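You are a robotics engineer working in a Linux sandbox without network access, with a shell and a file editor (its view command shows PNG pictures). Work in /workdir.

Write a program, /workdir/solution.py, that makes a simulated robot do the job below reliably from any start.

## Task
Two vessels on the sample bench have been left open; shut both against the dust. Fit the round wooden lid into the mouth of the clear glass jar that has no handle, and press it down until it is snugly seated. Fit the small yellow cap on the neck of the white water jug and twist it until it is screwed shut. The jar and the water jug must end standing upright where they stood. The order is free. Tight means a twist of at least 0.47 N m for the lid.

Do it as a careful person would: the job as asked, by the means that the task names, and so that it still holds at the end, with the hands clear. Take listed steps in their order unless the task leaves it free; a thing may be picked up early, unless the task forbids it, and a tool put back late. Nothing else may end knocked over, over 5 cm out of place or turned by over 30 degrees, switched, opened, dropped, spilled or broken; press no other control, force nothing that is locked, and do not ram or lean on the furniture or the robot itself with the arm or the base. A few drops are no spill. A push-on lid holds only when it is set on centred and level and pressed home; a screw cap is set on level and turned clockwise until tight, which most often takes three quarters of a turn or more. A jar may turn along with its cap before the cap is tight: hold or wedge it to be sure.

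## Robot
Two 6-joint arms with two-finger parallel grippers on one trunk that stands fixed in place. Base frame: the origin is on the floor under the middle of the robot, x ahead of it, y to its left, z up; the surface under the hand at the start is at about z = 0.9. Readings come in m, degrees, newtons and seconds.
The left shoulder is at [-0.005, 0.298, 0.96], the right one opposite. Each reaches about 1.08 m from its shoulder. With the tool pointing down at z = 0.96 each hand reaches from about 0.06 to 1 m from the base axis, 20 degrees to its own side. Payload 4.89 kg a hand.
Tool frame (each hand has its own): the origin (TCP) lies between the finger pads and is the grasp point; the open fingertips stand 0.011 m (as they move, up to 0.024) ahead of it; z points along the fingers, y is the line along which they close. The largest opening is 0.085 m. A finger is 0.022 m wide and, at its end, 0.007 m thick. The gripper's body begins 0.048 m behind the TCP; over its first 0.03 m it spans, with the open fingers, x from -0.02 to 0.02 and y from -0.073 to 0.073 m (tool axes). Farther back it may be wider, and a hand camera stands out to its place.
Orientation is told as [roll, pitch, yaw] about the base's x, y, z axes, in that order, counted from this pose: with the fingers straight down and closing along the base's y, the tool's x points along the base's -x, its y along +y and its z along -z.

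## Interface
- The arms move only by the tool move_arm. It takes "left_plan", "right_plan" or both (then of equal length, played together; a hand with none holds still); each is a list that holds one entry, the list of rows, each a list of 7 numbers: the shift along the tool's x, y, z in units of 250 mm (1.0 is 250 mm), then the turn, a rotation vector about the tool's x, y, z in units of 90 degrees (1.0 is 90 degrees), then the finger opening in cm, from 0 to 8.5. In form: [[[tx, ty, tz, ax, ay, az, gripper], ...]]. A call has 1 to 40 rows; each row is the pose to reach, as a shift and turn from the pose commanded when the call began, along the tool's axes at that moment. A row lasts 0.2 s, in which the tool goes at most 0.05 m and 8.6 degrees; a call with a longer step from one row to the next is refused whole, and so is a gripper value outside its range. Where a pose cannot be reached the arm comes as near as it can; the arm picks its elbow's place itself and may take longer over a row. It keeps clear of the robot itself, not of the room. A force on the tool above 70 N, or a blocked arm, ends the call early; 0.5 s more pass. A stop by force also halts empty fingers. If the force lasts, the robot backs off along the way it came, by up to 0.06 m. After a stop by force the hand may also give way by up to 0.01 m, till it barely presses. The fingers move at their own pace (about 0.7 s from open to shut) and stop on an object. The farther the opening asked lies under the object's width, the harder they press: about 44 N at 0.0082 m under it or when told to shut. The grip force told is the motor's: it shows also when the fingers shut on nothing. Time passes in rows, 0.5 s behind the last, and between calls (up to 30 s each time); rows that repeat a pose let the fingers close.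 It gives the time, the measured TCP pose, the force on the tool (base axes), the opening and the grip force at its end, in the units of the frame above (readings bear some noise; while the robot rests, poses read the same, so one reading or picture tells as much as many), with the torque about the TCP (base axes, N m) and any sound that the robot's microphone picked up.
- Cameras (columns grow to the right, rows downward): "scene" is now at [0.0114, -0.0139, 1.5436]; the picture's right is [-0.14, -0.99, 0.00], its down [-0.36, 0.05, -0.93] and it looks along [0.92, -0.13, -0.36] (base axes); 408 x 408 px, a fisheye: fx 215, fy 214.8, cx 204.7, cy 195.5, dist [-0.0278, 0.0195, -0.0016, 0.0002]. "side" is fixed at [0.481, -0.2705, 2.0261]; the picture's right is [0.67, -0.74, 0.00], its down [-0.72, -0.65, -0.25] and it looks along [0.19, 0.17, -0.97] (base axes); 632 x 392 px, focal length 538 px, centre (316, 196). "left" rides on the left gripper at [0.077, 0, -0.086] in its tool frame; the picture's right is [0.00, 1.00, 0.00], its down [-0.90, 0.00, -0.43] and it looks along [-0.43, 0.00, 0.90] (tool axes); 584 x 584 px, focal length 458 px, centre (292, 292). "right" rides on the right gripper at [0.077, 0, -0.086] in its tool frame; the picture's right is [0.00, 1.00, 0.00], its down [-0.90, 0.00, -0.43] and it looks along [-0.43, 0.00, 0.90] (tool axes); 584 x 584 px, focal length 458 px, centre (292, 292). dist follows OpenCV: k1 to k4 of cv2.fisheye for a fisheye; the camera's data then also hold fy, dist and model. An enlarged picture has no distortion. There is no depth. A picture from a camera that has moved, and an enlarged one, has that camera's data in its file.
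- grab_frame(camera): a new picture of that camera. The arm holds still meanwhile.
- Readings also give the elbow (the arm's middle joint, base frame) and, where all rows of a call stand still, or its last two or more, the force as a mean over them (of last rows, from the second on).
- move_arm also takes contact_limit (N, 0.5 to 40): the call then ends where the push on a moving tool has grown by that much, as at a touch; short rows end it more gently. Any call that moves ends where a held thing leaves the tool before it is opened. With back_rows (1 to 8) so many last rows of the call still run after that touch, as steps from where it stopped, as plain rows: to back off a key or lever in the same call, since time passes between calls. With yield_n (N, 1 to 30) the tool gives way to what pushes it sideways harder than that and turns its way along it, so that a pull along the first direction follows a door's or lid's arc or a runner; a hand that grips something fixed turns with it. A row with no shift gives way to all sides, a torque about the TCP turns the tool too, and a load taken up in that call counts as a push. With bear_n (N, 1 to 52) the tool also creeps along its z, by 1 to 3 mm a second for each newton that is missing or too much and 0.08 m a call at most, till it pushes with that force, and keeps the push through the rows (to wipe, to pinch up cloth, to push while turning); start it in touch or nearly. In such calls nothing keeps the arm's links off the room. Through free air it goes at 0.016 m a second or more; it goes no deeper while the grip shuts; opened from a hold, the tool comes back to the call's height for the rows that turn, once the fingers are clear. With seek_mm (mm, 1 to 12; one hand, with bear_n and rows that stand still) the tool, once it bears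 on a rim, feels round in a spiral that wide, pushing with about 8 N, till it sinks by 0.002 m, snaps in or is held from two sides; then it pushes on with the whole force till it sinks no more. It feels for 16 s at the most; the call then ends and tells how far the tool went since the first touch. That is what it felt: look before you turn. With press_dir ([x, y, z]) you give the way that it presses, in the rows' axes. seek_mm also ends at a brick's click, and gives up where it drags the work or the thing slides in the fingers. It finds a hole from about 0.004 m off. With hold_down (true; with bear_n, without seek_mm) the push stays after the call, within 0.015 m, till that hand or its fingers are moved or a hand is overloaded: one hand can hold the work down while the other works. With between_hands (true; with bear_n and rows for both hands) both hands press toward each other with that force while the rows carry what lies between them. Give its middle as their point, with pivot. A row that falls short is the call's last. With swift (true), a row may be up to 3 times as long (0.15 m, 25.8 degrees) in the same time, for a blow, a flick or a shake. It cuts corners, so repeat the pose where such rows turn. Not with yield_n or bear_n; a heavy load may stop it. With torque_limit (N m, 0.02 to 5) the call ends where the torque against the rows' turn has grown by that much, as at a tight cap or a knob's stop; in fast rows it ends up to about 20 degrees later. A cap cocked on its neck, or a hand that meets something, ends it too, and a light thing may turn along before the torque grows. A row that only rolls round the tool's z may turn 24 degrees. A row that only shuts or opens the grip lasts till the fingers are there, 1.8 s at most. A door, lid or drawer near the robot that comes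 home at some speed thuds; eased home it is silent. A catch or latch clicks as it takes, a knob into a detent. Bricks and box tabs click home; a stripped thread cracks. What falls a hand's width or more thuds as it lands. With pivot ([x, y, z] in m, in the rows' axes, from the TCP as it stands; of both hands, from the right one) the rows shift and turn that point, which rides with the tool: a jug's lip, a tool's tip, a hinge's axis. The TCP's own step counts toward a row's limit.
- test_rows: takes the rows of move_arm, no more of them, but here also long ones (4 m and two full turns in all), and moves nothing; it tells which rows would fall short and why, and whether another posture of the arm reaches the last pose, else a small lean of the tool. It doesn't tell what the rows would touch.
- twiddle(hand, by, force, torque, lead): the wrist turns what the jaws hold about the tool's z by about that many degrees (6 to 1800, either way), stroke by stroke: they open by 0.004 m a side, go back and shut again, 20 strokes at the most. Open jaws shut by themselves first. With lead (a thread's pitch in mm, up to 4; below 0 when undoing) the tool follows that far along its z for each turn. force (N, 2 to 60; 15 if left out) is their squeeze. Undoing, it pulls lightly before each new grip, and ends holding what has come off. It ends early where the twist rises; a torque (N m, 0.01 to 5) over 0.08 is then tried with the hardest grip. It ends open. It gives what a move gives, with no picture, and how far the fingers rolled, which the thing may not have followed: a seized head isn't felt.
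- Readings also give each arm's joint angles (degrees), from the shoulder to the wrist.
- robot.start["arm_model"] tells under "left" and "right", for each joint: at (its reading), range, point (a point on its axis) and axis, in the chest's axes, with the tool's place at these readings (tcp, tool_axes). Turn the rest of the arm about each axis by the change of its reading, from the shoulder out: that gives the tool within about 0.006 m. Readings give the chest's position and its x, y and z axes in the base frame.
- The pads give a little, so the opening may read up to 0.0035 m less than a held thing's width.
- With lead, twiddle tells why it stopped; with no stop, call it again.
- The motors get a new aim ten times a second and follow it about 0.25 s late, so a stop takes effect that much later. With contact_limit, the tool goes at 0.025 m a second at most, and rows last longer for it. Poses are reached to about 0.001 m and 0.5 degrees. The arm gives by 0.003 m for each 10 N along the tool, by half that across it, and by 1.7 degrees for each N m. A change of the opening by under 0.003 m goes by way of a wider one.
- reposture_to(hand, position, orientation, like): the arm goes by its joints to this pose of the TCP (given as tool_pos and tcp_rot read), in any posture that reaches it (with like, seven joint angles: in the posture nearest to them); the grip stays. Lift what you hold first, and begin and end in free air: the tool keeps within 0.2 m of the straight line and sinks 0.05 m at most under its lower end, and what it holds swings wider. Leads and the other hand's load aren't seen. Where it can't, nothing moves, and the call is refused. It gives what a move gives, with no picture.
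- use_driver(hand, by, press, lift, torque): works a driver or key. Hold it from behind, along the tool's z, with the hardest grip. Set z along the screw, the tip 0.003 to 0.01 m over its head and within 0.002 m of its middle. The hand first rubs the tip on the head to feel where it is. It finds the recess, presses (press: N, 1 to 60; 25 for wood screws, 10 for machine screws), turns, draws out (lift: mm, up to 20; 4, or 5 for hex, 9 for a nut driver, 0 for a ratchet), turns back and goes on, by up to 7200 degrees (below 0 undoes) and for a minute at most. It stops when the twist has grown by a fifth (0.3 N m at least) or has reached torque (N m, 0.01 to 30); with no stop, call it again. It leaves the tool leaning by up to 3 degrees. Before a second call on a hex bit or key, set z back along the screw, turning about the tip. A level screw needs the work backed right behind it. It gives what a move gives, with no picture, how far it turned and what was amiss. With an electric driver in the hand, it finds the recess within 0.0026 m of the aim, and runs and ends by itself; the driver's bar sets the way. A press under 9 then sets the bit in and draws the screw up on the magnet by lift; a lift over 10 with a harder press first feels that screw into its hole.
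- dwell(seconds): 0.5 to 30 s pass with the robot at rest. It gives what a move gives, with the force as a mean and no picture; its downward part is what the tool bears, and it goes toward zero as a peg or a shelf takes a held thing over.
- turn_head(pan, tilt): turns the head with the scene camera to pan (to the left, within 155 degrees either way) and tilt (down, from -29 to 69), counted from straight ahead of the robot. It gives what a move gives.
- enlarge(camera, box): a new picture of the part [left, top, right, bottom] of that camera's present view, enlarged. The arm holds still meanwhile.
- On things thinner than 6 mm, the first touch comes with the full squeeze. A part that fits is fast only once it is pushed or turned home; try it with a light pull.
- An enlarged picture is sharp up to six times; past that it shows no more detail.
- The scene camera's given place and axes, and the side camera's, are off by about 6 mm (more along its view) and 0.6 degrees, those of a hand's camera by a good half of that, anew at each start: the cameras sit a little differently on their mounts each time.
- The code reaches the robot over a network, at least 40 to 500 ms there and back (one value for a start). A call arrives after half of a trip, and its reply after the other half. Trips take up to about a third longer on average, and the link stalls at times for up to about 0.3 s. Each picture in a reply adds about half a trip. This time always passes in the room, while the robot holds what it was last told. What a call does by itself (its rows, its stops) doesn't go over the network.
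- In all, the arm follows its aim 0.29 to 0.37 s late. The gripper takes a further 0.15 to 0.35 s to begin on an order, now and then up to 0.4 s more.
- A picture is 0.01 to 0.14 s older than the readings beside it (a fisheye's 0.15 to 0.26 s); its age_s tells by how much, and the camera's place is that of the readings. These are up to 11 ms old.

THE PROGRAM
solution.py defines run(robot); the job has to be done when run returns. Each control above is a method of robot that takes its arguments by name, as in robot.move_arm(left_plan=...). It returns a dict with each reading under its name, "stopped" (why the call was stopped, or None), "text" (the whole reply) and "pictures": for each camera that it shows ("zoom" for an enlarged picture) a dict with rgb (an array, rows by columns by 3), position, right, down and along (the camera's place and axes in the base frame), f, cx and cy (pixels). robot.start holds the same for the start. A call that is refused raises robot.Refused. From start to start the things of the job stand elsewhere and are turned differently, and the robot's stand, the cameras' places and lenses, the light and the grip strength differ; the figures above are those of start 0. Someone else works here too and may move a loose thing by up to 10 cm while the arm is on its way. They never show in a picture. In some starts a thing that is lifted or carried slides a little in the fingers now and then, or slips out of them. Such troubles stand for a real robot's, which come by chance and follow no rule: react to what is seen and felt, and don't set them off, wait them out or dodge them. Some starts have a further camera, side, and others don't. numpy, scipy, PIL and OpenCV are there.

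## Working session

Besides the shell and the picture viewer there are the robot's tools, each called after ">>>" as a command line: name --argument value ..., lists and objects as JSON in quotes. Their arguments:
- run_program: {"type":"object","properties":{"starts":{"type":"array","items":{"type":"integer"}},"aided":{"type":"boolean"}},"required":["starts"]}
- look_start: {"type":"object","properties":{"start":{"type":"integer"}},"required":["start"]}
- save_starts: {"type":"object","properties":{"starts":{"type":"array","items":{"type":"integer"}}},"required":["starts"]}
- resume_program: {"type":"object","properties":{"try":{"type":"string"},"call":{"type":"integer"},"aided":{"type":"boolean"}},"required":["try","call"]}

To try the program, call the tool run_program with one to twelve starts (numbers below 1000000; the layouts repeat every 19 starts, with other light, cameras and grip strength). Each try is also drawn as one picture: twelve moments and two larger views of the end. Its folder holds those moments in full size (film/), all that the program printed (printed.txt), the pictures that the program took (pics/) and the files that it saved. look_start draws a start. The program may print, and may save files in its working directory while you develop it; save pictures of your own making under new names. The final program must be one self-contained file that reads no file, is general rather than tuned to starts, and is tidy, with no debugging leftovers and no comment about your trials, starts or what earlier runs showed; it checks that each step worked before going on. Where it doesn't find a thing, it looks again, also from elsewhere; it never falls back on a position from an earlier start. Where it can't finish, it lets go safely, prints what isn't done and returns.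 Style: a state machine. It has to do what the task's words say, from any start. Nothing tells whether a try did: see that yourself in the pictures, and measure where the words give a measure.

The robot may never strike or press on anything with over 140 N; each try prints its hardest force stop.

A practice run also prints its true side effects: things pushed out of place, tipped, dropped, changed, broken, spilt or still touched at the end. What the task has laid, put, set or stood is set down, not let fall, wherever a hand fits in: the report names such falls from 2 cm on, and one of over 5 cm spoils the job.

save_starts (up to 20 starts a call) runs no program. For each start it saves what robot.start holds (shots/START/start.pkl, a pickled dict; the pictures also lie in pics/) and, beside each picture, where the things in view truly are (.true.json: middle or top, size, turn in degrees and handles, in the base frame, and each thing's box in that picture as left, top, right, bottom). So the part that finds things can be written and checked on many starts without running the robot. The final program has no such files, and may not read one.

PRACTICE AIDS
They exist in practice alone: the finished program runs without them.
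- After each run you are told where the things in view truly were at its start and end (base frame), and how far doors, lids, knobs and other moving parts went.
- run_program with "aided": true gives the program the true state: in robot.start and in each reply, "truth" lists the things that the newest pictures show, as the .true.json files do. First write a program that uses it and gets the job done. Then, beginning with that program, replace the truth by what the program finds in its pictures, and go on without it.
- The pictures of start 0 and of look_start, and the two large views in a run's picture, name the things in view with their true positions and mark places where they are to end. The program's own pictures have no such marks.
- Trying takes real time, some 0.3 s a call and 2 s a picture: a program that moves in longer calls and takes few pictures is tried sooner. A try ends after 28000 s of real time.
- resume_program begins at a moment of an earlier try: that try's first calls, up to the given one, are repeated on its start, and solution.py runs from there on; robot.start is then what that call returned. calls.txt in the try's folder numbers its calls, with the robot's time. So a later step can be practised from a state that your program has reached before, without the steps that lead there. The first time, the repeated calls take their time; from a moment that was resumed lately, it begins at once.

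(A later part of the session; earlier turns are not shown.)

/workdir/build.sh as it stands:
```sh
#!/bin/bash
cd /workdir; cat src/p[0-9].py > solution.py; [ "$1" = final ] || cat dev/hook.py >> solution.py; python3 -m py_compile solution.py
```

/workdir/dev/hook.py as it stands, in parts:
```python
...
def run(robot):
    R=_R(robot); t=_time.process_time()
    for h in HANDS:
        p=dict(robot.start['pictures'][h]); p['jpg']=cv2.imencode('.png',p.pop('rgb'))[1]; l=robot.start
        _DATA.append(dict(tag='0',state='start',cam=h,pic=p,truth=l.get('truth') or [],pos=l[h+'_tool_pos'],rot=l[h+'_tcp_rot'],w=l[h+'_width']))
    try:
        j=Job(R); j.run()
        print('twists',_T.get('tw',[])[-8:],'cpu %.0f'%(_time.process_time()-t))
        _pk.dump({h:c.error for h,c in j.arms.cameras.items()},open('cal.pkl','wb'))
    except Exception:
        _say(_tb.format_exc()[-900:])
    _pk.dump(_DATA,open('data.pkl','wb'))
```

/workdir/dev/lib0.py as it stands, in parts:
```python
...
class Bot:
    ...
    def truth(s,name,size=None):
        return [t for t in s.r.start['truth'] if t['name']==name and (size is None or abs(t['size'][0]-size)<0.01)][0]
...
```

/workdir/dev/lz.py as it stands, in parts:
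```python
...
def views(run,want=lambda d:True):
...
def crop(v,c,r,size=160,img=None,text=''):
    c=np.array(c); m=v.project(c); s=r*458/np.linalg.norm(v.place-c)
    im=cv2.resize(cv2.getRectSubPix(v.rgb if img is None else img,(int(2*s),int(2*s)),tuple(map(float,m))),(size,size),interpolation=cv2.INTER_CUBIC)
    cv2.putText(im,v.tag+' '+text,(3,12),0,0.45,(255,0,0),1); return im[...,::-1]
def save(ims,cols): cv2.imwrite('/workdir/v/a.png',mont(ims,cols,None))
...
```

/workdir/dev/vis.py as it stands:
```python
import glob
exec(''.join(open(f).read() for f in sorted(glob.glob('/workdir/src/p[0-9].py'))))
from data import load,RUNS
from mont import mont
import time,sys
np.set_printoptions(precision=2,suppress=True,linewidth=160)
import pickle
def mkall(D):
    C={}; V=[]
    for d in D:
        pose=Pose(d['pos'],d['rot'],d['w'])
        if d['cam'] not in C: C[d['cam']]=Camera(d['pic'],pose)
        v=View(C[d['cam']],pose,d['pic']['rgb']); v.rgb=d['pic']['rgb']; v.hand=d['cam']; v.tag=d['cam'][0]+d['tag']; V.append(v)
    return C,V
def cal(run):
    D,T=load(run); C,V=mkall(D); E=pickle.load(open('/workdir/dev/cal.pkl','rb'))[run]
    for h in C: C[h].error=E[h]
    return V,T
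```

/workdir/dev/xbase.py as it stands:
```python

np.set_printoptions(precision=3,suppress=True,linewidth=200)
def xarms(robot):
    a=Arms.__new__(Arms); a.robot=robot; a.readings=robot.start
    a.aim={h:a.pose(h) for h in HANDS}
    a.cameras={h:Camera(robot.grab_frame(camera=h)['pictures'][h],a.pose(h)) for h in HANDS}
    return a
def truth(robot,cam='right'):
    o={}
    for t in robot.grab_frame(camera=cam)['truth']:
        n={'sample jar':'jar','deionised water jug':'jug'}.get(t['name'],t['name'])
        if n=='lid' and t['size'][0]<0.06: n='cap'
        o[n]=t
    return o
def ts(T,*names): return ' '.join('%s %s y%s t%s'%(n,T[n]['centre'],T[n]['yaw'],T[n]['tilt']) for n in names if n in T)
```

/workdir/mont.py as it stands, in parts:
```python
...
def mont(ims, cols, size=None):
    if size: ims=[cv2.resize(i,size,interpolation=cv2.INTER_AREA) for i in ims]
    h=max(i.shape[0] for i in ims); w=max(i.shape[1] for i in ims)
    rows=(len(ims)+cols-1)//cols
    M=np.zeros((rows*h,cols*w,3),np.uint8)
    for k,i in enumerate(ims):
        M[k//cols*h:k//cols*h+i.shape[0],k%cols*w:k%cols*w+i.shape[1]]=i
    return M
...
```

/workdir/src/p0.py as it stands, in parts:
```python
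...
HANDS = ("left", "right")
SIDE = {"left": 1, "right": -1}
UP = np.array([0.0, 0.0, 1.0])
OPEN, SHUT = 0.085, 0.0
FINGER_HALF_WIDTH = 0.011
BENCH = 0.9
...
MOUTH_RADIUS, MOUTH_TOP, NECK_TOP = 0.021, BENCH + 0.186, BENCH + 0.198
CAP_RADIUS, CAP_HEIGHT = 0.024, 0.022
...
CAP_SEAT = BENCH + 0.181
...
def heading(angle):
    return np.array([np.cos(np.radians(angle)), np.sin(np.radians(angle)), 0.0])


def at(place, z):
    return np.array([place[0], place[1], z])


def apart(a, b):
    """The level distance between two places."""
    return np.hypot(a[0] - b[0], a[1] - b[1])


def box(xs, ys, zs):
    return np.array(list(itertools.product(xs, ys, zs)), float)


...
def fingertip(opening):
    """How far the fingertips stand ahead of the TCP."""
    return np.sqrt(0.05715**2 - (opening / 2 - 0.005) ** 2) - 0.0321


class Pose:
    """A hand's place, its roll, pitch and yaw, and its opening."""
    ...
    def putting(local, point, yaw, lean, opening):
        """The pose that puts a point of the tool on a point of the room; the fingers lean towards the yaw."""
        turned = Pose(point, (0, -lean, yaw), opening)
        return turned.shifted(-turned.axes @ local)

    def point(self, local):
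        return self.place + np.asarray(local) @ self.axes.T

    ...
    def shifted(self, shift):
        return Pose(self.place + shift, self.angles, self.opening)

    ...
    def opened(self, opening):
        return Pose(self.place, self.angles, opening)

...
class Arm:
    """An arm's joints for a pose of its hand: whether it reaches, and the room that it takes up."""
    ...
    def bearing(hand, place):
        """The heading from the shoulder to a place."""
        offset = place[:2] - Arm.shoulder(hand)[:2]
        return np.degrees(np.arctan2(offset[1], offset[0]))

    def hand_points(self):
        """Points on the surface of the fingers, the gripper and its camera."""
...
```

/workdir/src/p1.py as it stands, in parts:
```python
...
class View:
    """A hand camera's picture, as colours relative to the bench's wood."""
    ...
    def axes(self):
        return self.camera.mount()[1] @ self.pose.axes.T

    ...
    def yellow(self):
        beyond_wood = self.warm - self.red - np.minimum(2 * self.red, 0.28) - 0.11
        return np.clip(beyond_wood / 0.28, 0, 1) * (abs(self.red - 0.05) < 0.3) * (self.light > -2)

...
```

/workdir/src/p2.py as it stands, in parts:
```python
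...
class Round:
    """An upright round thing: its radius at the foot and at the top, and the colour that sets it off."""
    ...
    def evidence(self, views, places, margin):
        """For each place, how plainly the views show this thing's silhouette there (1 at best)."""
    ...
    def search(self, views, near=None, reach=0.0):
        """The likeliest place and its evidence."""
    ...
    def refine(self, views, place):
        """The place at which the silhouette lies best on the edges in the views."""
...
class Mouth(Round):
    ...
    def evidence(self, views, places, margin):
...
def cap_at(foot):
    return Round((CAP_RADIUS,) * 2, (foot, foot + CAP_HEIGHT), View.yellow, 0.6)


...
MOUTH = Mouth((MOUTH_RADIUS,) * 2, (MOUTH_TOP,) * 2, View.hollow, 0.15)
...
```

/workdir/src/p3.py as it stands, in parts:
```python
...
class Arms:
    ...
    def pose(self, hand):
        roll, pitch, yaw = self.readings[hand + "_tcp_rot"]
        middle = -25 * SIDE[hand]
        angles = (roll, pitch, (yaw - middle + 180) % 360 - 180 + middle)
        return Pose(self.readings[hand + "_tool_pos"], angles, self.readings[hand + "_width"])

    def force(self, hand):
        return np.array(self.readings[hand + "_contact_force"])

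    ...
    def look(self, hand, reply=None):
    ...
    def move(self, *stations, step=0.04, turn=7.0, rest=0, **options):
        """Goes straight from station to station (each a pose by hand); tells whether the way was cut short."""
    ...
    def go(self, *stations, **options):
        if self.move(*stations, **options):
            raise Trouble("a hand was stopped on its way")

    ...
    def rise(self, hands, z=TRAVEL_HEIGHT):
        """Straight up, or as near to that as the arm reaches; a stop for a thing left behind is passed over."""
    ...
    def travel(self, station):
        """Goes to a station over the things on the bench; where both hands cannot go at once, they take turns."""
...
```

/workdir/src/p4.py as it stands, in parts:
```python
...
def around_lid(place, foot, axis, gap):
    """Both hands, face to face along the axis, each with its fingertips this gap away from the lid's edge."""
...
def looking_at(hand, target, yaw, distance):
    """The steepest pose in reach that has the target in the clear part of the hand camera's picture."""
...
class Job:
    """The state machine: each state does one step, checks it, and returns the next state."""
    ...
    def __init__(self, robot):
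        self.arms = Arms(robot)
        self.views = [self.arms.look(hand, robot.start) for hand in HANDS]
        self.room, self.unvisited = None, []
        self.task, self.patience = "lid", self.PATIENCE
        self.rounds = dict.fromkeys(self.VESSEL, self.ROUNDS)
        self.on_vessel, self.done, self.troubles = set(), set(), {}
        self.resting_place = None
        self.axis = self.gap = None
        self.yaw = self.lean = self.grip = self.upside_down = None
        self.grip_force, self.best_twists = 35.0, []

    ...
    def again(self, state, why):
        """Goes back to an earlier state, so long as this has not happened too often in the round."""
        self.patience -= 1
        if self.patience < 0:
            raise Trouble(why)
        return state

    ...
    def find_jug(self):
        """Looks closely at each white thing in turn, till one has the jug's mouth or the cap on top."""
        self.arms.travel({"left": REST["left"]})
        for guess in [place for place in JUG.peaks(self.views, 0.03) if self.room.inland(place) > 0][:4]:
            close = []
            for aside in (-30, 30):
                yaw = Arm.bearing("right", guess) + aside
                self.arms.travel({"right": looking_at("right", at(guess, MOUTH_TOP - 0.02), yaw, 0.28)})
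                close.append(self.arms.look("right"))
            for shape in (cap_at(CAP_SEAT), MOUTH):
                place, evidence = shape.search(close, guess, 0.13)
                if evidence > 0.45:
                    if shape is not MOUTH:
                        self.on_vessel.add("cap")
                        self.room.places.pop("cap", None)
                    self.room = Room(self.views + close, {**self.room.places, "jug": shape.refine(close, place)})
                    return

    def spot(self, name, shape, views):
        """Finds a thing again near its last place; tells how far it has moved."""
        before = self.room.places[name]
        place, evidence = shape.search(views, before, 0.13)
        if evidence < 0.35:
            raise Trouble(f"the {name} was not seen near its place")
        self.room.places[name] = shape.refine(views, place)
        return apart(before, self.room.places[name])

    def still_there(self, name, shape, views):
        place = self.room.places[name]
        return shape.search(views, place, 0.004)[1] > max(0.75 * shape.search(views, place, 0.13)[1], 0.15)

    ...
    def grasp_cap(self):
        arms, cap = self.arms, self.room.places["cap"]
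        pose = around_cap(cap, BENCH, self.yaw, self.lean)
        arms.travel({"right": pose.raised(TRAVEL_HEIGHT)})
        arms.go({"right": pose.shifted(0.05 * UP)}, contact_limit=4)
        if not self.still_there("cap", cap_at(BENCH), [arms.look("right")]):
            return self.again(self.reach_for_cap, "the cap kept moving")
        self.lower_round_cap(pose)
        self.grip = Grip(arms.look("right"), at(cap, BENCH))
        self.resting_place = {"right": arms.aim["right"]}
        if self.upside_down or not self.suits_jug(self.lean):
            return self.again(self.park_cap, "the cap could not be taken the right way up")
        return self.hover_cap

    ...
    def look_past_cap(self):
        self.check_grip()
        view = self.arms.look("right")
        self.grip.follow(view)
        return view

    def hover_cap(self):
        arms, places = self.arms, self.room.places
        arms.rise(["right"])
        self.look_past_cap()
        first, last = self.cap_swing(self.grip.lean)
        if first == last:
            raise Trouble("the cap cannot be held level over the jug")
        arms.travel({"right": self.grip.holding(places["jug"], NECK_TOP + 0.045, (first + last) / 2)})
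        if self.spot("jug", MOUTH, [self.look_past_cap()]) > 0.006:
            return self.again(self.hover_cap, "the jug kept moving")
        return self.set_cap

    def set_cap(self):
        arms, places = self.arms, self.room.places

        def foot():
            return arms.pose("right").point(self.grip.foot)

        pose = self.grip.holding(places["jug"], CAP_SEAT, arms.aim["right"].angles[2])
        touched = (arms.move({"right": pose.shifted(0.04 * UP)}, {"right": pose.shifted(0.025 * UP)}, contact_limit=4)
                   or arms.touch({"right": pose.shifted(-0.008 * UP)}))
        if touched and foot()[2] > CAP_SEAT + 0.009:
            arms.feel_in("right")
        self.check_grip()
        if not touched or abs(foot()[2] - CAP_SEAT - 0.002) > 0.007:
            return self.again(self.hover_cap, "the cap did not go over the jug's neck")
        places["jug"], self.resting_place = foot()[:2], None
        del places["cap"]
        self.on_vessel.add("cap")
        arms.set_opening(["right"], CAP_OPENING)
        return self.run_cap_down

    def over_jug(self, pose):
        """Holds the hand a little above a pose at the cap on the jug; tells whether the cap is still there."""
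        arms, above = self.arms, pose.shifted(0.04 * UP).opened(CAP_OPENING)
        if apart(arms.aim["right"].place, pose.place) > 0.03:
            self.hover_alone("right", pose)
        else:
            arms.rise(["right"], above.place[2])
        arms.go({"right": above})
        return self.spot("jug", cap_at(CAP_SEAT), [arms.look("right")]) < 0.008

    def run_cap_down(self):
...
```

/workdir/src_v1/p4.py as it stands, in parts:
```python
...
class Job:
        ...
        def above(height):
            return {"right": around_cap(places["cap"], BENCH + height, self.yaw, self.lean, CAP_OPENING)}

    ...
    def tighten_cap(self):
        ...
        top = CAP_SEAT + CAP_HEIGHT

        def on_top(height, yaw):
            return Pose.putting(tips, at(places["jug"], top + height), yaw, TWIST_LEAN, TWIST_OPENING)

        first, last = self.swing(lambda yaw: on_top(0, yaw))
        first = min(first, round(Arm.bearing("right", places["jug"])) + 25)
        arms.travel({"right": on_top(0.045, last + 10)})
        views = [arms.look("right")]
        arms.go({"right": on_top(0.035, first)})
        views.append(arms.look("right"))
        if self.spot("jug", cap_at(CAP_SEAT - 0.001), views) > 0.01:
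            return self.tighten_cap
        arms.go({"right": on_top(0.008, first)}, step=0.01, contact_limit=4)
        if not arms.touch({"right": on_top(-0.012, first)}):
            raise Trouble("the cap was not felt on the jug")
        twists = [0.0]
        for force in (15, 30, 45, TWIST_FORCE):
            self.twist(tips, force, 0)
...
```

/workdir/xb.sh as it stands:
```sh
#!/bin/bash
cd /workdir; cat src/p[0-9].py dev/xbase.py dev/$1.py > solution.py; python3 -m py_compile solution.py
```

View /workdir/v/a.png

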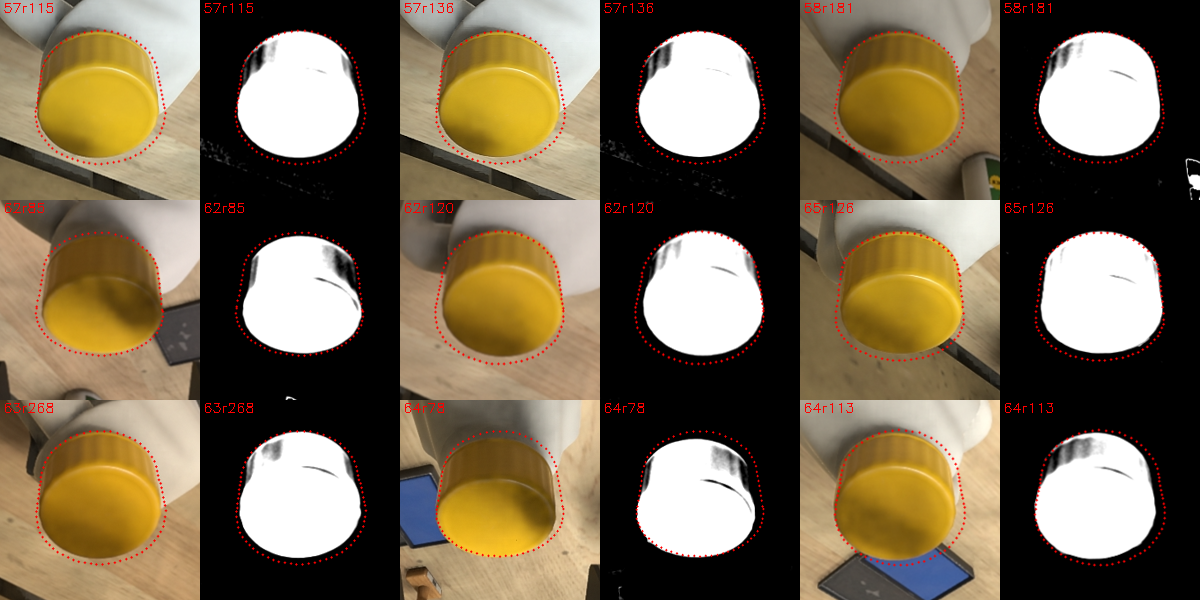

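```bash
cd /workdir/dev; cat > h9.py <<'E'
from lz import *
G={'set':[],'tight':[],'bench':[]}
for run in sorted(glob.glob('/workdir/runs/03[078]_*')):
    n=dict.fromkeys(G,0)
    for v in views(run,lambda d:d['state'] in('tighten_cap','run_cap_down','grasp_cap') and d['w']>0.055):
        if 'cap' not in v.T or v.T['cap']['tilt']: continue
        c=np.array(v.T['cap']['centre']); k='bench' if c[2]<1 else 'set' if c[2]>1.0925 else 'tight'
        n[k]+=1
        if n[k]>1: continue
        y=v.yellow(); v.yellow_=y; del v.plain,v.rgb,v.warm,v.red,v.light; G[k].append((v,c))
around=box(range(-5,6),range(-5,6),(0,))[:,:2]*0.0008
for k,base in (('set',CAP_SEAT),('tight',CAP_SEAT),('bench',BENCH)):
    res=[]
    for r0,r1,z0,z1 in [(24,24,0,22),(23.5,23,0,21),(23.5,23,0,20),(23,23,0,21),(23,22.5,0,21),(23.5,22.5,0,20.5),(23,23,1,20.5),(23.5,23,1,22)]:
        S=Round((r0/1e3,r1/1e3),(base+z0/1e3,base+z1/1e3),lambda v:v.yellow_,0.6); E=[];D=[]
        for v,c in G[k]:
            e=S.evidence([v],c[:2]+around,0.0015); E.append(e.max()); D.append(apart(S.refine([v],c[:2]+around[e.argmax()]),c)*1000)
        res.append('%s e%.2f/%.2f d%.1f/%.1f'%((r0,r1,z0,z1),np.mean(E),min(E),np.mean(D),max(D)))
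    print(k,len(G[k]),' | '.join(res))
E
python3 h9.py
```

```text
set 12 (24, 24, 0, 22) e0.65/0.48 d1.1/2.4 | (23.5, 23, 0, 21) e0.81/0.73 d1.8/3.3 | (23.5, 23, 0, 20) e0.80/0.72 d2.5/3.9 | (23, 23, 0, 21) e0.82/0.74 d1.5/3.0 | (23, 22.5, 0, 21) e0.82/0.75 d1.8/3.3 | (23.5, 22.5, 0, 20.5) e0.81/0.73 d2.4/3.9 | (23, 23, 1, 20.5) e0.79/0.70 d1.6/3.1 | (23.5, 23, 1, 22) e0.80/0.72 d1.1/2.4
tight 10 (24, 24, 0, 22) e0.45/0.38 d2.1/3.1 | (23.5, 23, 0, 21) e0.79/0.71 d1.4/2.3 | (23.5, 23, 0, 20) e0.81/0.73 d1.0/1.9 | (23, 23, 0, 21) e0.81/0.75 d1.6/2.5 | (23, 22.5, 0, 21) e0.82/0.76 d1.4/2.2 | (23.5, 22.5, 0, 20.5) e0.81/0.74 d1.0/1.9 | (23, 23, 1, 20.5) e0.81/0.74 d1.6/2.5 | (23.5, 23, 1, 22) e0.77/0.63 d2.1/3.0
bench 14 (24, 24, 0, 22) e0.57/0.47 d1.3/2.4 | (23.5, 23, 0, 21) e0.89/0.81 d1.0/2.2 | (23.5, 23, 0, 20) e0.90/0.81 d1.1/2.6 | (23, 23, 0, 21) e0.90/0.83 d1.0/2.1 | (23, 22.5, 0, 21) e0.90/0.85 d1.0/2.2 | (23.5, 22.5, 0, 20.5) e0.90/0.81 d1.1/2.6 | (23, 23, 1, 20.5) e0.90/0.82 d1.1/2.1 | (23.5, 23, 1, 22) e0.88/0.81 d1.4/2.4
```

```bash
cd /workdir; python3 - <<'E'
def sub(f,a,b):
    p=open(f).read(); assert p.count(a)>=1,(f,a); open(f,'w').write(p.replace(a,b))
sub('src/p2.py',"Round((CAP_RADIUS,) * 2, (foot, foot + CAP_HEIGHT), View.yellow, 0.6)","Round((CAP_RADIUS - 0.001,) * 2, (foot, foot + CAP_HEIGHT - 0.001), View.yellow, 0.6)")
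sub('src/p4.py',"max(0.75 * shape.search(views, place, 0.13)[1], 0.15)","max(0.75 * shape.search(views, place, 0.13)[1], 0.3)")
sub('src/p4.py','''            close = []
            for aside in (-30, 30):
                yaw = Arm.bearing("right", guess) + aside
                self.arms.travel({"right": looking_at("right", at(guess, MOUTH_TOP - 0.02), yaw, 0.28)})
                close.append(self.arms.look("right"))
''','''            close = self.look_at_jug(guess, OPEN, lambda: self.arms.look("right"))
''')
sub('src/p4.py','''    def spot(self, name''','''    def look_at_jug(self, place, opening, look):
        """Two close views from above."""
        views = []
        for aside in (-30, 30):
            pose = looking_at("right", at(place, MOUTH_TOP - 0.02), Arm.bearing("right", place) + aside, 0.28)
            self.arms.travel({"right": pose.opened(opening)})
            views.append(look())
        return views

    def spot(self, name''')
sub('src/p4.py','''        if self.spot("jug", MOUTH, [self.look_past_cap()]) > 0.006:
            return self.again(self.hover_cap, "the jug kept moving")
        return self.set_cap
''','''        if self.still_there("jug", MOUTH, [self.look_past_cap()]) or self.neck_confirmed:
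            return self.set_cap
        return self.again(self.look_for_neck, "the jug kept moving")

    def look_for_neck(self):
        self.neck_confirmed = self.spot("jug", MOUTH, self.look_at_jug(self.room.places["jug"], SHUT, self.look_past_cap)) < 0.005
        return self.hover_cap
''')
sub('src/p4.py','''            return self.again(self.hover_cap, "the cap did not go over the jug's neck")''','''            return self.again(self.look_for_neck, "the cap did not go over the jug's neck")''')
sub('src/p4.py','''        self.resting_place = {"right": arms.aim["right"]}
        if self.upside_down''','''        self.resting_place, self.neck_confirmed = {"right": arms.aim["right"]}, False
        if self.upside_down''')
sub('src/p4.py','self.grip = self.upside_down = None','self.grip = self.upside_down = self.neck_confirmed = None')
sub('src/p4.py','''        return self.spot("jug", cap_at(CAP_SEAT), [arms.look("right")]) < 0.008
''','''        views = [arms.look("right")]
        return self.still_there("jug", cap_at(CAP_SEAT), views) or self.spot("jug", cap_at(CAP_SEAT), views) < 0.008
''')
E
cat > dev/x11.py <<'E'
def pinch(middle,axis,half,lean=12):
    corner=np.array([-FINGER_HALF_WIDTH,0,fingertip(SHUT)]); out=half*heading(axis)
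    return {"left":Pose.putting(corner,middle+out,axis-180,lean,SHUT),"right":Pose.putting(corner,middle-out,axis,lean,SHUT)}
def run(robot):
    a=xarms(robot); ax=a.pose('right').angles[2]; al,ac=heading(ax),heading(ax+90)
    def rep(tag,look=True):
        f=(a.force('left')-a.force('right'))/2; s=a.force('left')+a.force('right')
        print(tag,'sq %.1f sh %.1f up %.1f'%(f@al,f@ac,f[2]),'sum ac %.1f z %.1f'%(s@ac,s[2]),(a.readings['stopped'] or '')[:60],ts(truth(robot,'left'),'lid') if look else '')
        return f@al
    c=np.array(truth(robot,'left')['lid']['centre']); d=0.013
    mid=at(c,BENCH+0.017)+(d+0.007)*ac; half=np.sqrt(0.05**2-d**2)
    a.go(pinch(mid+0.1*UP,ax,half+0.008)); a.go(pinch(mid+0.02*UP,ax,half+0.008)); a.go(pinch(mid,ax,half+0.008),step=0.003,contact_limit=4)
    for g in np.arange(-0.002,-0.009,-0.001):
        a.move(pinch(mid,ax,half+g),step=0.002,rest=3)
        if rep('close',False)>9: break
    half+=g; rep('closed')
    for h in (0.015,0.03,0.045,0.06,0.075):
        a.move(pinch(mid+h*UP,ax,half),step=0.005,rest=3); rep('lift %.3f'%h)
    import pickle; pickle.dump(robot.grab_frame(camera='left')['pictures']['left']['rgb'],open('a.pkl','wb'))
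E
./xb.sh x11
```

```text
(no output)
```

>>> resume_program --try "038_start64" --call 17 --aided true

```text
start 64: the program ran to its end; ended at 84 s after 23 calls; force stops 0; side effects: jar/cap is still touched; picture: runs/040_start64/film.png
truly, at the start (base frame, m): sample jar middle [0.447, -0.01, 0.982], turned 78.0 degrees; deionised water jug middle [0.588, -0.229, 0.999], turned 81.0 degrees; lid middle [0.48, 0.16, 0.913], turned 90.0 degrees; sponge middle [0.44, 0.3, 0.916]; sample scale tare button middle [0.616, 0.31, 0.964], slid to -0.0 (shut 0.0, open 0.002); lid middle [0.44, -0.2, 0.911], turned 90.0 degrees; rubber stamp middle [0.779, 0.08, 0.939], turned -90.0 degrees; left sample bench drawer middle [0.528, 0.129, 0.778], slid to 0.0 (shut 0.0, open 0.415)
truly, at the end (base frame, m): sample jar middle [0.447, -0.01, 0.982], turned 78.0 degrees; deionised water jug middle [0.588, -0.229, 0.999], turned 81.0 degrees; lid middle [0.48, 0.16, 0.988], turned 90.0 degrees; sponge middle [0.44, 0.3, 0.916]; sample scale tare button middle [0.616, 0.31, 0.964], slid to -0.0 (shut 0.0, open 0.002); left sample bench drawer middle [0.528, 0.129, 0.778], slid to 0.0 (shut 0.0, open 0.415); rubber stamp middle [0.779, 0.08, 0.939], turned -90.0 degrees; ink pad middle [0.759, -0.06, 0.908], turned -90.0 degrees; sample scale middle [0.76, 0.37, 1.11], turned -90.0 degrees; spray bottle middle [0.88, 0.1, 1.035], turned -90.0 degrees; lid middle [0.44, -0.2, 0.911], turned 90.0 degrees
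truly, parts that move: sample scale tare button slides from 0 (shut) to 2 (open) mm: -0 at the start, -0 to -0 on the way, -0 at the end; left sample bench drawer slides from 0 (shut) to 415 (open) mm: 0 at the start, 0 to 0 on the way, 0 at the end
close sq 1.2 sh 0.1 up 0.2 sum ac 1.0 z -1.3  
close sq 2.8 sh -0.2 up -0.2 sum ac -1.8 z -1.2  
close sq 4.3 sh -0.1 up 0.5 sum ac -1.5 z 0.4  
close sq 5.8 sh 0.0 up -0.1 sum ac 0.4 z -1.4  
close sq 10.0 sh 0.3 up 0.3 sum ac 0.3 z -0.3  
closed sq 10.0 sh 0.3 up 0.3 sum ac 0.3 z -0.3  lid [0.481, 0.16, 0.913] y90.0 t0
lift 0.015 sq 10.0 sh 0.1 up 0.0 sum ac 0.8 z -1.0  lid [0.48, 0.16, 0.928] y91.0 t1
lift 0.030 sq 10.2 sh 0.4 up 0.2 sum ac 0.7 z -0.1  lid [0.481, 0.16, 0.943] y90.0 t1
lift 0.045 sq 11.2 sh -0.1 up 0.2 sum ac 0.6 z -0.1  lid [0.481, 0.16, 0.958] y90.0 t1
lift 0.060 sq 11.6 sh 0.3 up -0.6 sum ac 0.1 z -1.2  lid [0.48, 0.16, 0.974] y91.0 t1
lift 0.075 sq 9.9 sh -0.4 up 0.2 sum ac 0.3 z 0.7  lid [0.48, 0.16, 0.988] y91.0 t1
```

```bash
cd /workdir; cat > dev/x12.py <<'E'
import pickle
def pinch(middle,axis,half,roll=0,lean=12):
    corner=np.array([-FINGER_HALF_WIDTH,0,fingertip(SHUT)]); o={}
    for h in HANDS:
        s=SIDE[h]; ang=Rotation.from_euler('yx',(-lean,-s*roll),degrees=True).as_euler('xyz',degrees=True)+(0,0,axis-90-90*s)
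        p=Pose(middle+s*half*heading(axis),ang,SHUT); o[h]=p.shifted(-p.axes@corner)
    return o
def run(robot):
    a=xarms(robot); T=truth(robot,'left'); c=np.array(T['lid']['centre'])
    P={k:np.array(T[k]['centre'][:2]) for k in ('jar','jug')}
    ax=90; al,ac=heading(ax),heading(ax+90)
    def rep(tag,look=True):
        f=(a.force('left')-a.force('right'))/2; s=a.force('left')+a.force('right')
        print(tag,'sq %.1f sh %.1f up %.1f'%(f@al,f@ac,f[2]),'sum ac %.1f z %.1f'%(s@ac,s[2]),(a.readings['stopped'] or '')[:60],ts(truth(robot,'left'),'lid') if look else '')
        return f@al
    ax=75; al,ac=heading(ax),heading(ax+90)
    R0,R1=-45,60
    mid=at(c,BENCH+0.017); half=0.05
    for r in (R0,R1): print(r,{h:(Arm(h,p).reaches,Arm(h,p).hand_points()[:,2].min().round(3),p.point((0,0,-0.24))) for h,p in pinch(mid,ax,half,r).items()})
    a.travel(pinch(mid+0.25*UP,ax,half+0.008)); a.go(pinch(mid+0.1*UP,ax,half+0.008,R0),contact_limit=5); a.go(pinch(mid+0.02*UP,ax,half+0.008,R0),contact_limit=4); a.go(pinch(mid,ax,half+0.008,R0),step=0.003,contact_limit=4)
    for g in np.arange(-0.002,-0.012,-0.0015):
        a.move(pinch(mid,ax,half+g,R0),step=0.002,rest=3)
        if rep('close',False)>13: break
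    half+=g; rep('closed')
    a.move(pinch(mid+0.05*UP,ax,half,R0),step=0.006,rest=3); rep('lift')
    for rs in (range(R0,10,5),range(10,R1+1,5)):
        a.move(*[pinch(mid+0.05*UP,ax,half,r) for r in rs],turn=12,rest=3); rep('roll')
    def arc(phi):
        p=np.radians(phi); return max(0.05*np.cos(p)+0.008*np.sin(p),0.046*np.cos(p)+0.008*np.sin(p)),0.05*(1-np.sin(p))
    for phi in (15,22,30,40,50,60,70,80,90):
        z,x=arc(phi)
        a.move(pinch(at(mid,BENCH+z-0.001)+(x-arc(15)[1])*ac,ax,half,R1-(phi-15)*0.6),step=0.003,rest=3); rep('arc %d'%phi)
    end=at(mid,BENCH+z)+(x-arc(15)[1])*ac
    a.move(pinch(end,ax,0.06,15),step=0.003,rest=3); a.rise(HANDS); rep('done')
    D=[]
    for st in Job.SURVEY+({h:p for h,p in around_lid(end,BENCH+0.215,ax,0.008).items()},):
        a.travel(st)
        for h in HANDS:
            r=robot.grab_frame(camera=h); p=dict(r['pictures'][h]); p['jpg']=cv2.imencode('.png',p.pop('rgb'))[1]; l=a.readings
            D.append(dict(tag=str(len(D)),state='survey',cam=h,pic=p,truth=r['truth'],pos=l[h+'_tool_pos'],rot=l[h+'_tcp_rot'],w=l[h+'_width']))
    pickle.dump(D,open('data.pkl','wb'))
E
./xb.sh x12
```

```text
(no output)
```

>>> resume_program --try "038_start64" --call 17 --aided true

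```text
start 64: the program ran to its end; ended at 148 s after 52 calls; force stops 0; side effects: jar tipped; jar was pushed out of place; picture: runs/041_start64/film.png
truly, at the start (base frame, m): sample jar middle [0.447, -0.01, 0.982], turned 78.0 degrees; deionised water jug middle [0.588, -0.229, 0.999], turned 81.0 degrees; lid middle [0.48, 0.16, 0.913], turned 90.0 degrees; sponge middle [0.44, 0.3, 0.916]; sample scale tare button middle [0.616, 0.31, 0.964], slid to -0.0 (shut 0.0, open 0.002); lid middle [0.44, -0.2, 0.911], turned 90.0 degrees; rubber stamp middle [0.779, 0.08, 0.939], turned -90.0 degrees; left sample bench drawer middle [0.528, 0.129, 0.778], slid to 0.0 (shut 0.0, open 0.415)
truly, at the end (base frame, m): 
truly, parts that move: sample scale tare button slides from 0 (shut) to 2 (open) mm: -0 at the start, -0 to -0 on the way, -0 at the end; left sample bench drawer slides from 0 (shut) to 415 (open) mm: 0 at the start, 0 to 0 on the way, 0 at the end
-45 {'left': (np.True_, np.float64(0.908), array([0.335, 0.319, 1.099])), 'right': (np.True_, np.float64(0.908), array([0.275, 0.095, 1.099]))}
60 {'left': (np.True_, np.float64(0.897), array([0.725, 0.214, 1.045])), 'right': (np.True_, np.float64(0.897), array([ 0.665, -0.009,  1.045]))}
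close sq 4.1 sh 0.0 up 1.8 sum ac 0.0 z 4.5  
close sq 7.9 sh -0.5 up 1.4 sum ac -0.4 z 3.2  
close sq 10.9 sh -0.2 up 1.0 sum ac 0.4 z 2.3  
close sq 16.3 sh -0.7 up 0.9 sum ac -0.7 z 2.8  
closed sq 16.3 sh -0.7 up 0.9 sum ac -0.7 z 2.8  lid [0.481, 0.161, 0.913] y90.0 t1
lift sq 15.8 sh 0.0 up 0.9 sum ac 0.7 z -0.1  lid [0.481, 0.16, 0.962] y91.0 t1
roll sq 16.7 sh -1.0 up -0.2 sum ac -0.0 z -0.1  lid [0.478, 0.161, 0.963] y85.0 t50
roll sq 16.3 sh 0.2 up -0.6 sum ac -0.1 z -0.6  lid [0.477, 0.162, 0.967] y71.0 t105
arc 15 sq 15.5 sh -1.1 up -5.8 sum ac -1.4 z 16.7  lid [0.477, 0.161, 0.952] y73.0 t103
arc 22 sq 17.0 sh -1.1 up -4.5 sum ac 2.3 z 10.0  lid [0.482, 0.16, 0.951] y71.0 t107
arc 30 sq 16.3 sh -1.1 up -0.6 sum ac -1.3 z 6.5  lid [0.489, 0.158, 0.95] y70.0 t116
arc 40 sq 16.6 sh 0.2 up -1.5 sum ac -0.9 z 6.0  lid [0.496, 0.156, 0.947] y67.0 t126
arc 50 sq 16.0 sh -0.4 up -0.6 sum ac -1.4 z 3.3  lid [0.503, 0.154, 0.943] y65.0 t136
arc 60 sq 16.5 sh 0.5 up -0.2 sum ac -0.0 z 2.3  lid [0.509, 0.153, 0.938] y64.0 t146
arc 70 sq 17.4 sh 0.2 up -0.3 sum ac -0.4 z 1.7  lid [0.513, 0.152, 0.93] y63.0 t158
arc 80 sq 14.0 sh 0.4 up 0.4 sum ac -0.4 z -0.4  lid [0.516, 0.151, 0.922] y62.0 t169
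arc 90 sq 15.7 sh 0.6 up -1.8 sum ac -1.5 z 5.1  lid [0.518, 0.15, 0.914] y63.0 t178
done sq -0.5 sh -0.4 up 0.5 sum ac 0.8 z -1.1
```

```bash
cd /workdir; ./build.sh; cp runs/038_start64/cal.pkl runs/041_start64/; cd dev; cat > i1.py <<'E'
from lz import *
ims=[]
for v in views('041_start64'):
    if 'lid' in v.T: c=np.array(v.T['lid']['centre']); ims.append(crop(v,c,0.075,170,text='t%d'%v.T['lid']['tilt']))
    else: print(v.tag,list(v.T))
for run,ns in (('038_start64',(2,3,5,6,8,9,16,17)),('038_start69',range(31,39)),('037_start61',range(298,307))):
    for v in views(run,lambda d:int(d['tag']) in ns):
        if 'lid' in v.T: c=np.array(v.T['lid']['centre']); ims.append(crop(v,c,0.075,170,text='t%d'%v.T['lid']['tilt']))
im=mont(ims,8,None); f=cv2.imread('/workdir/runs/041_start64/film.png')[:600]
f=np.pad(f,((0,0),(0,im.shape[1]-f.shape[1]),(0,0))); cv2.imwrite('/workdir/v/a.png',np.vstack([im,f]))
E
python3 i1.py
```

```text
64l0 []
64r1 []
64l2 []
64r3 []
64l4 []
64r5 []
64l6 []
64r7 []
```

View /workdir/v/a.png

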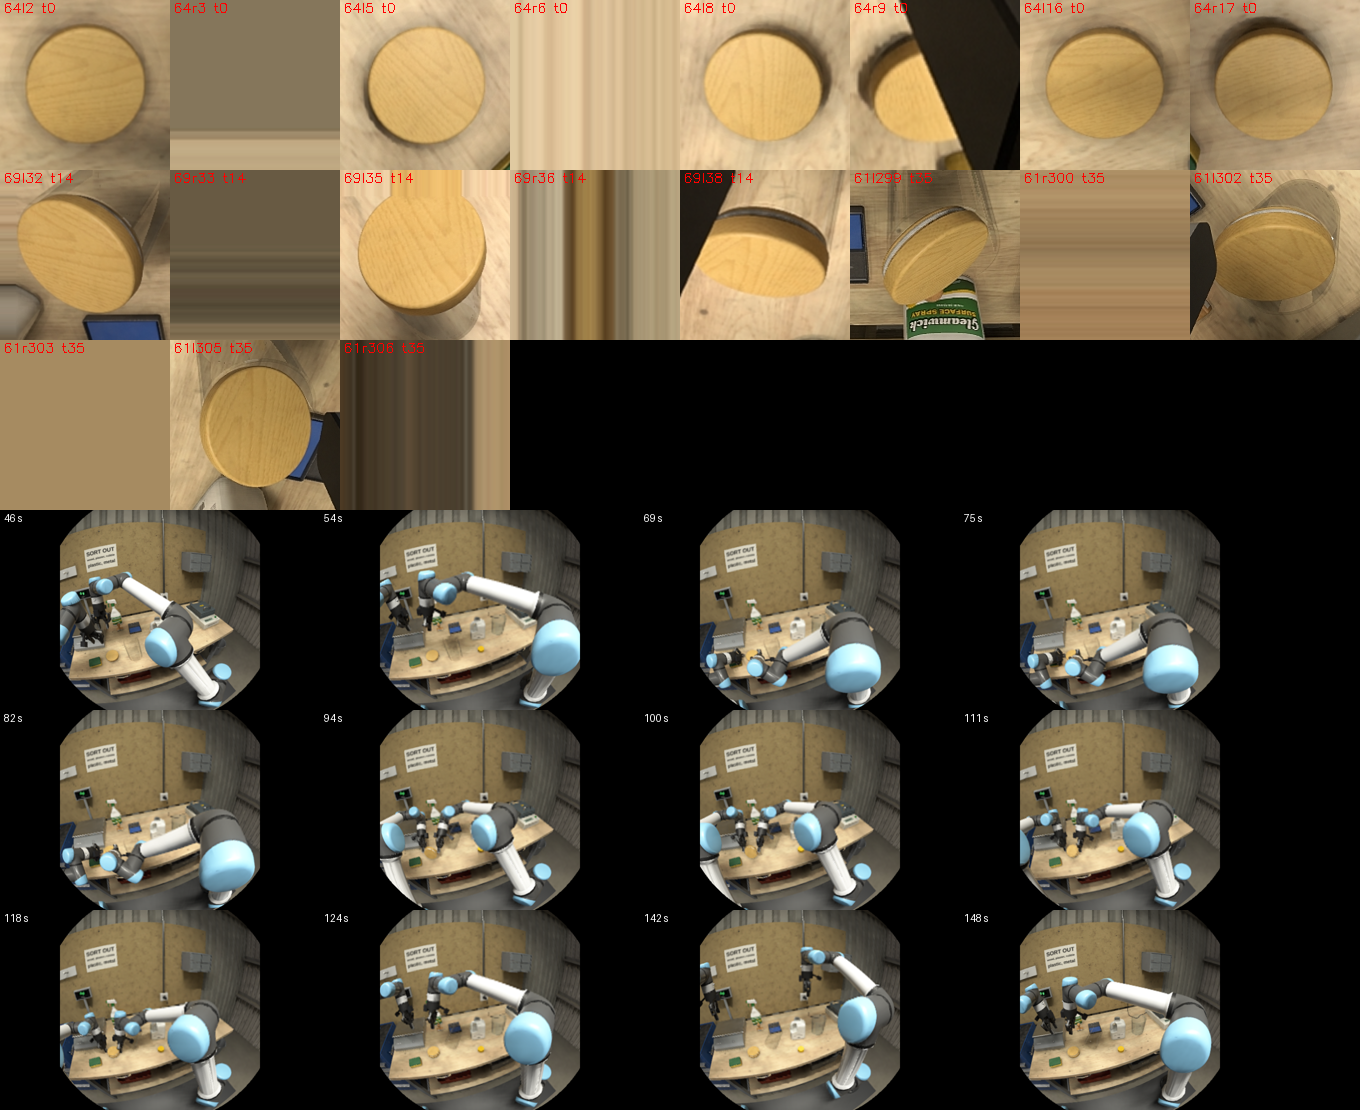

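```bash
cd /workdir/dev; cat > i1.py <<'E'
from lz import *
ims=[]; c=np.array([0.518,0.15,0.913])
for v in views('041_start64'):
    if v.n in (1,3): continue
    ims.append(crop(v,c,0.07,220))
save(ims,6)
E
python3 i1.py; grep -E "lid \[" ../runs/038_start69/log.txt | sed -E 's/.*jar (\[[^]]*\]).*lid (\[[^]]*\]) y(\S+) t(\S+).*/\1 \2 \4/' | uniq | head -12;  grep -E "lid \[" ../runs/037_start61/log.txt | grep "jar \[" | sed -E 's/.*jar (\[[^]]*\]).*lid (\[[^]]*\]) y(\S+) t(\S+).*/\1 \2 \4/' | uniq | head -12
```

```text
[0.482, -0.007, 0.982] [0.48, 0.16, 0.913] 0
[0.482, -0.007, 0.982] [0.482, -0.001, 1.073] 14
[0.484, -0.008, 0.982] [0.485, -0.001, 1.073] 13
[0.484, -0.008, 0.982] [0.485, -0.002, 1.073] 13
[0.486, -0.006, 0.982] [0.487, -0.001, 1.073] 11
[0.486, -0.006, 0.982] [0.485, 0.0, 1.073] 14
[0.486, -0.006, 0.982] [0.487, 0.001, 1.073] 17
[0.487, -0.006, 0.982] [0.489, 0.002, 1.073] 16
[0.488, -0.005, 0.982] [0.489, 0.0, 1.073] 12
[0.489, -0.004, 0.982] [0.491, 0.001, 1.073] 12
[0.488, -0.004, 0.982] [0.49, 0.001, 1.073] 12
[0.489, -0.004, 0.982] [0.491, 0.002, 1.073] 12
[0.634, 0.173, 0.982] [0.48, 0.26, 0.913] 0
[0.634, 0.173, 0.982] [0.48, 0.211, 0.913] 0
[0.634, 0.173, 0.982] [0.636, 0.169, 1.073] 14
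[0.632, 0.174, 0.982] [0.634, 0.169, 1.074] 16
[0.629, 0.177, 0.982] [0.627, 0.169, 1.075] 27
[0.629, 0.177, 0.982] [0.626, 0.168, 1.074] 22
[0.629, 0.178, 0.982] [0.627, 0.169, 1.075] 26
[0.629, 0.178, 0.982] [0.626, 0.169, 1.074] 21
[0.629, 0.178, 0.982] [0.627, 0.172, 1.073] 14
[0.628, 0.178, 0.982] [0.627, 0.172, 1.073] 14
[0.629, 0.179, 0.982] [0.626, 0.17, 1.075] 35
```

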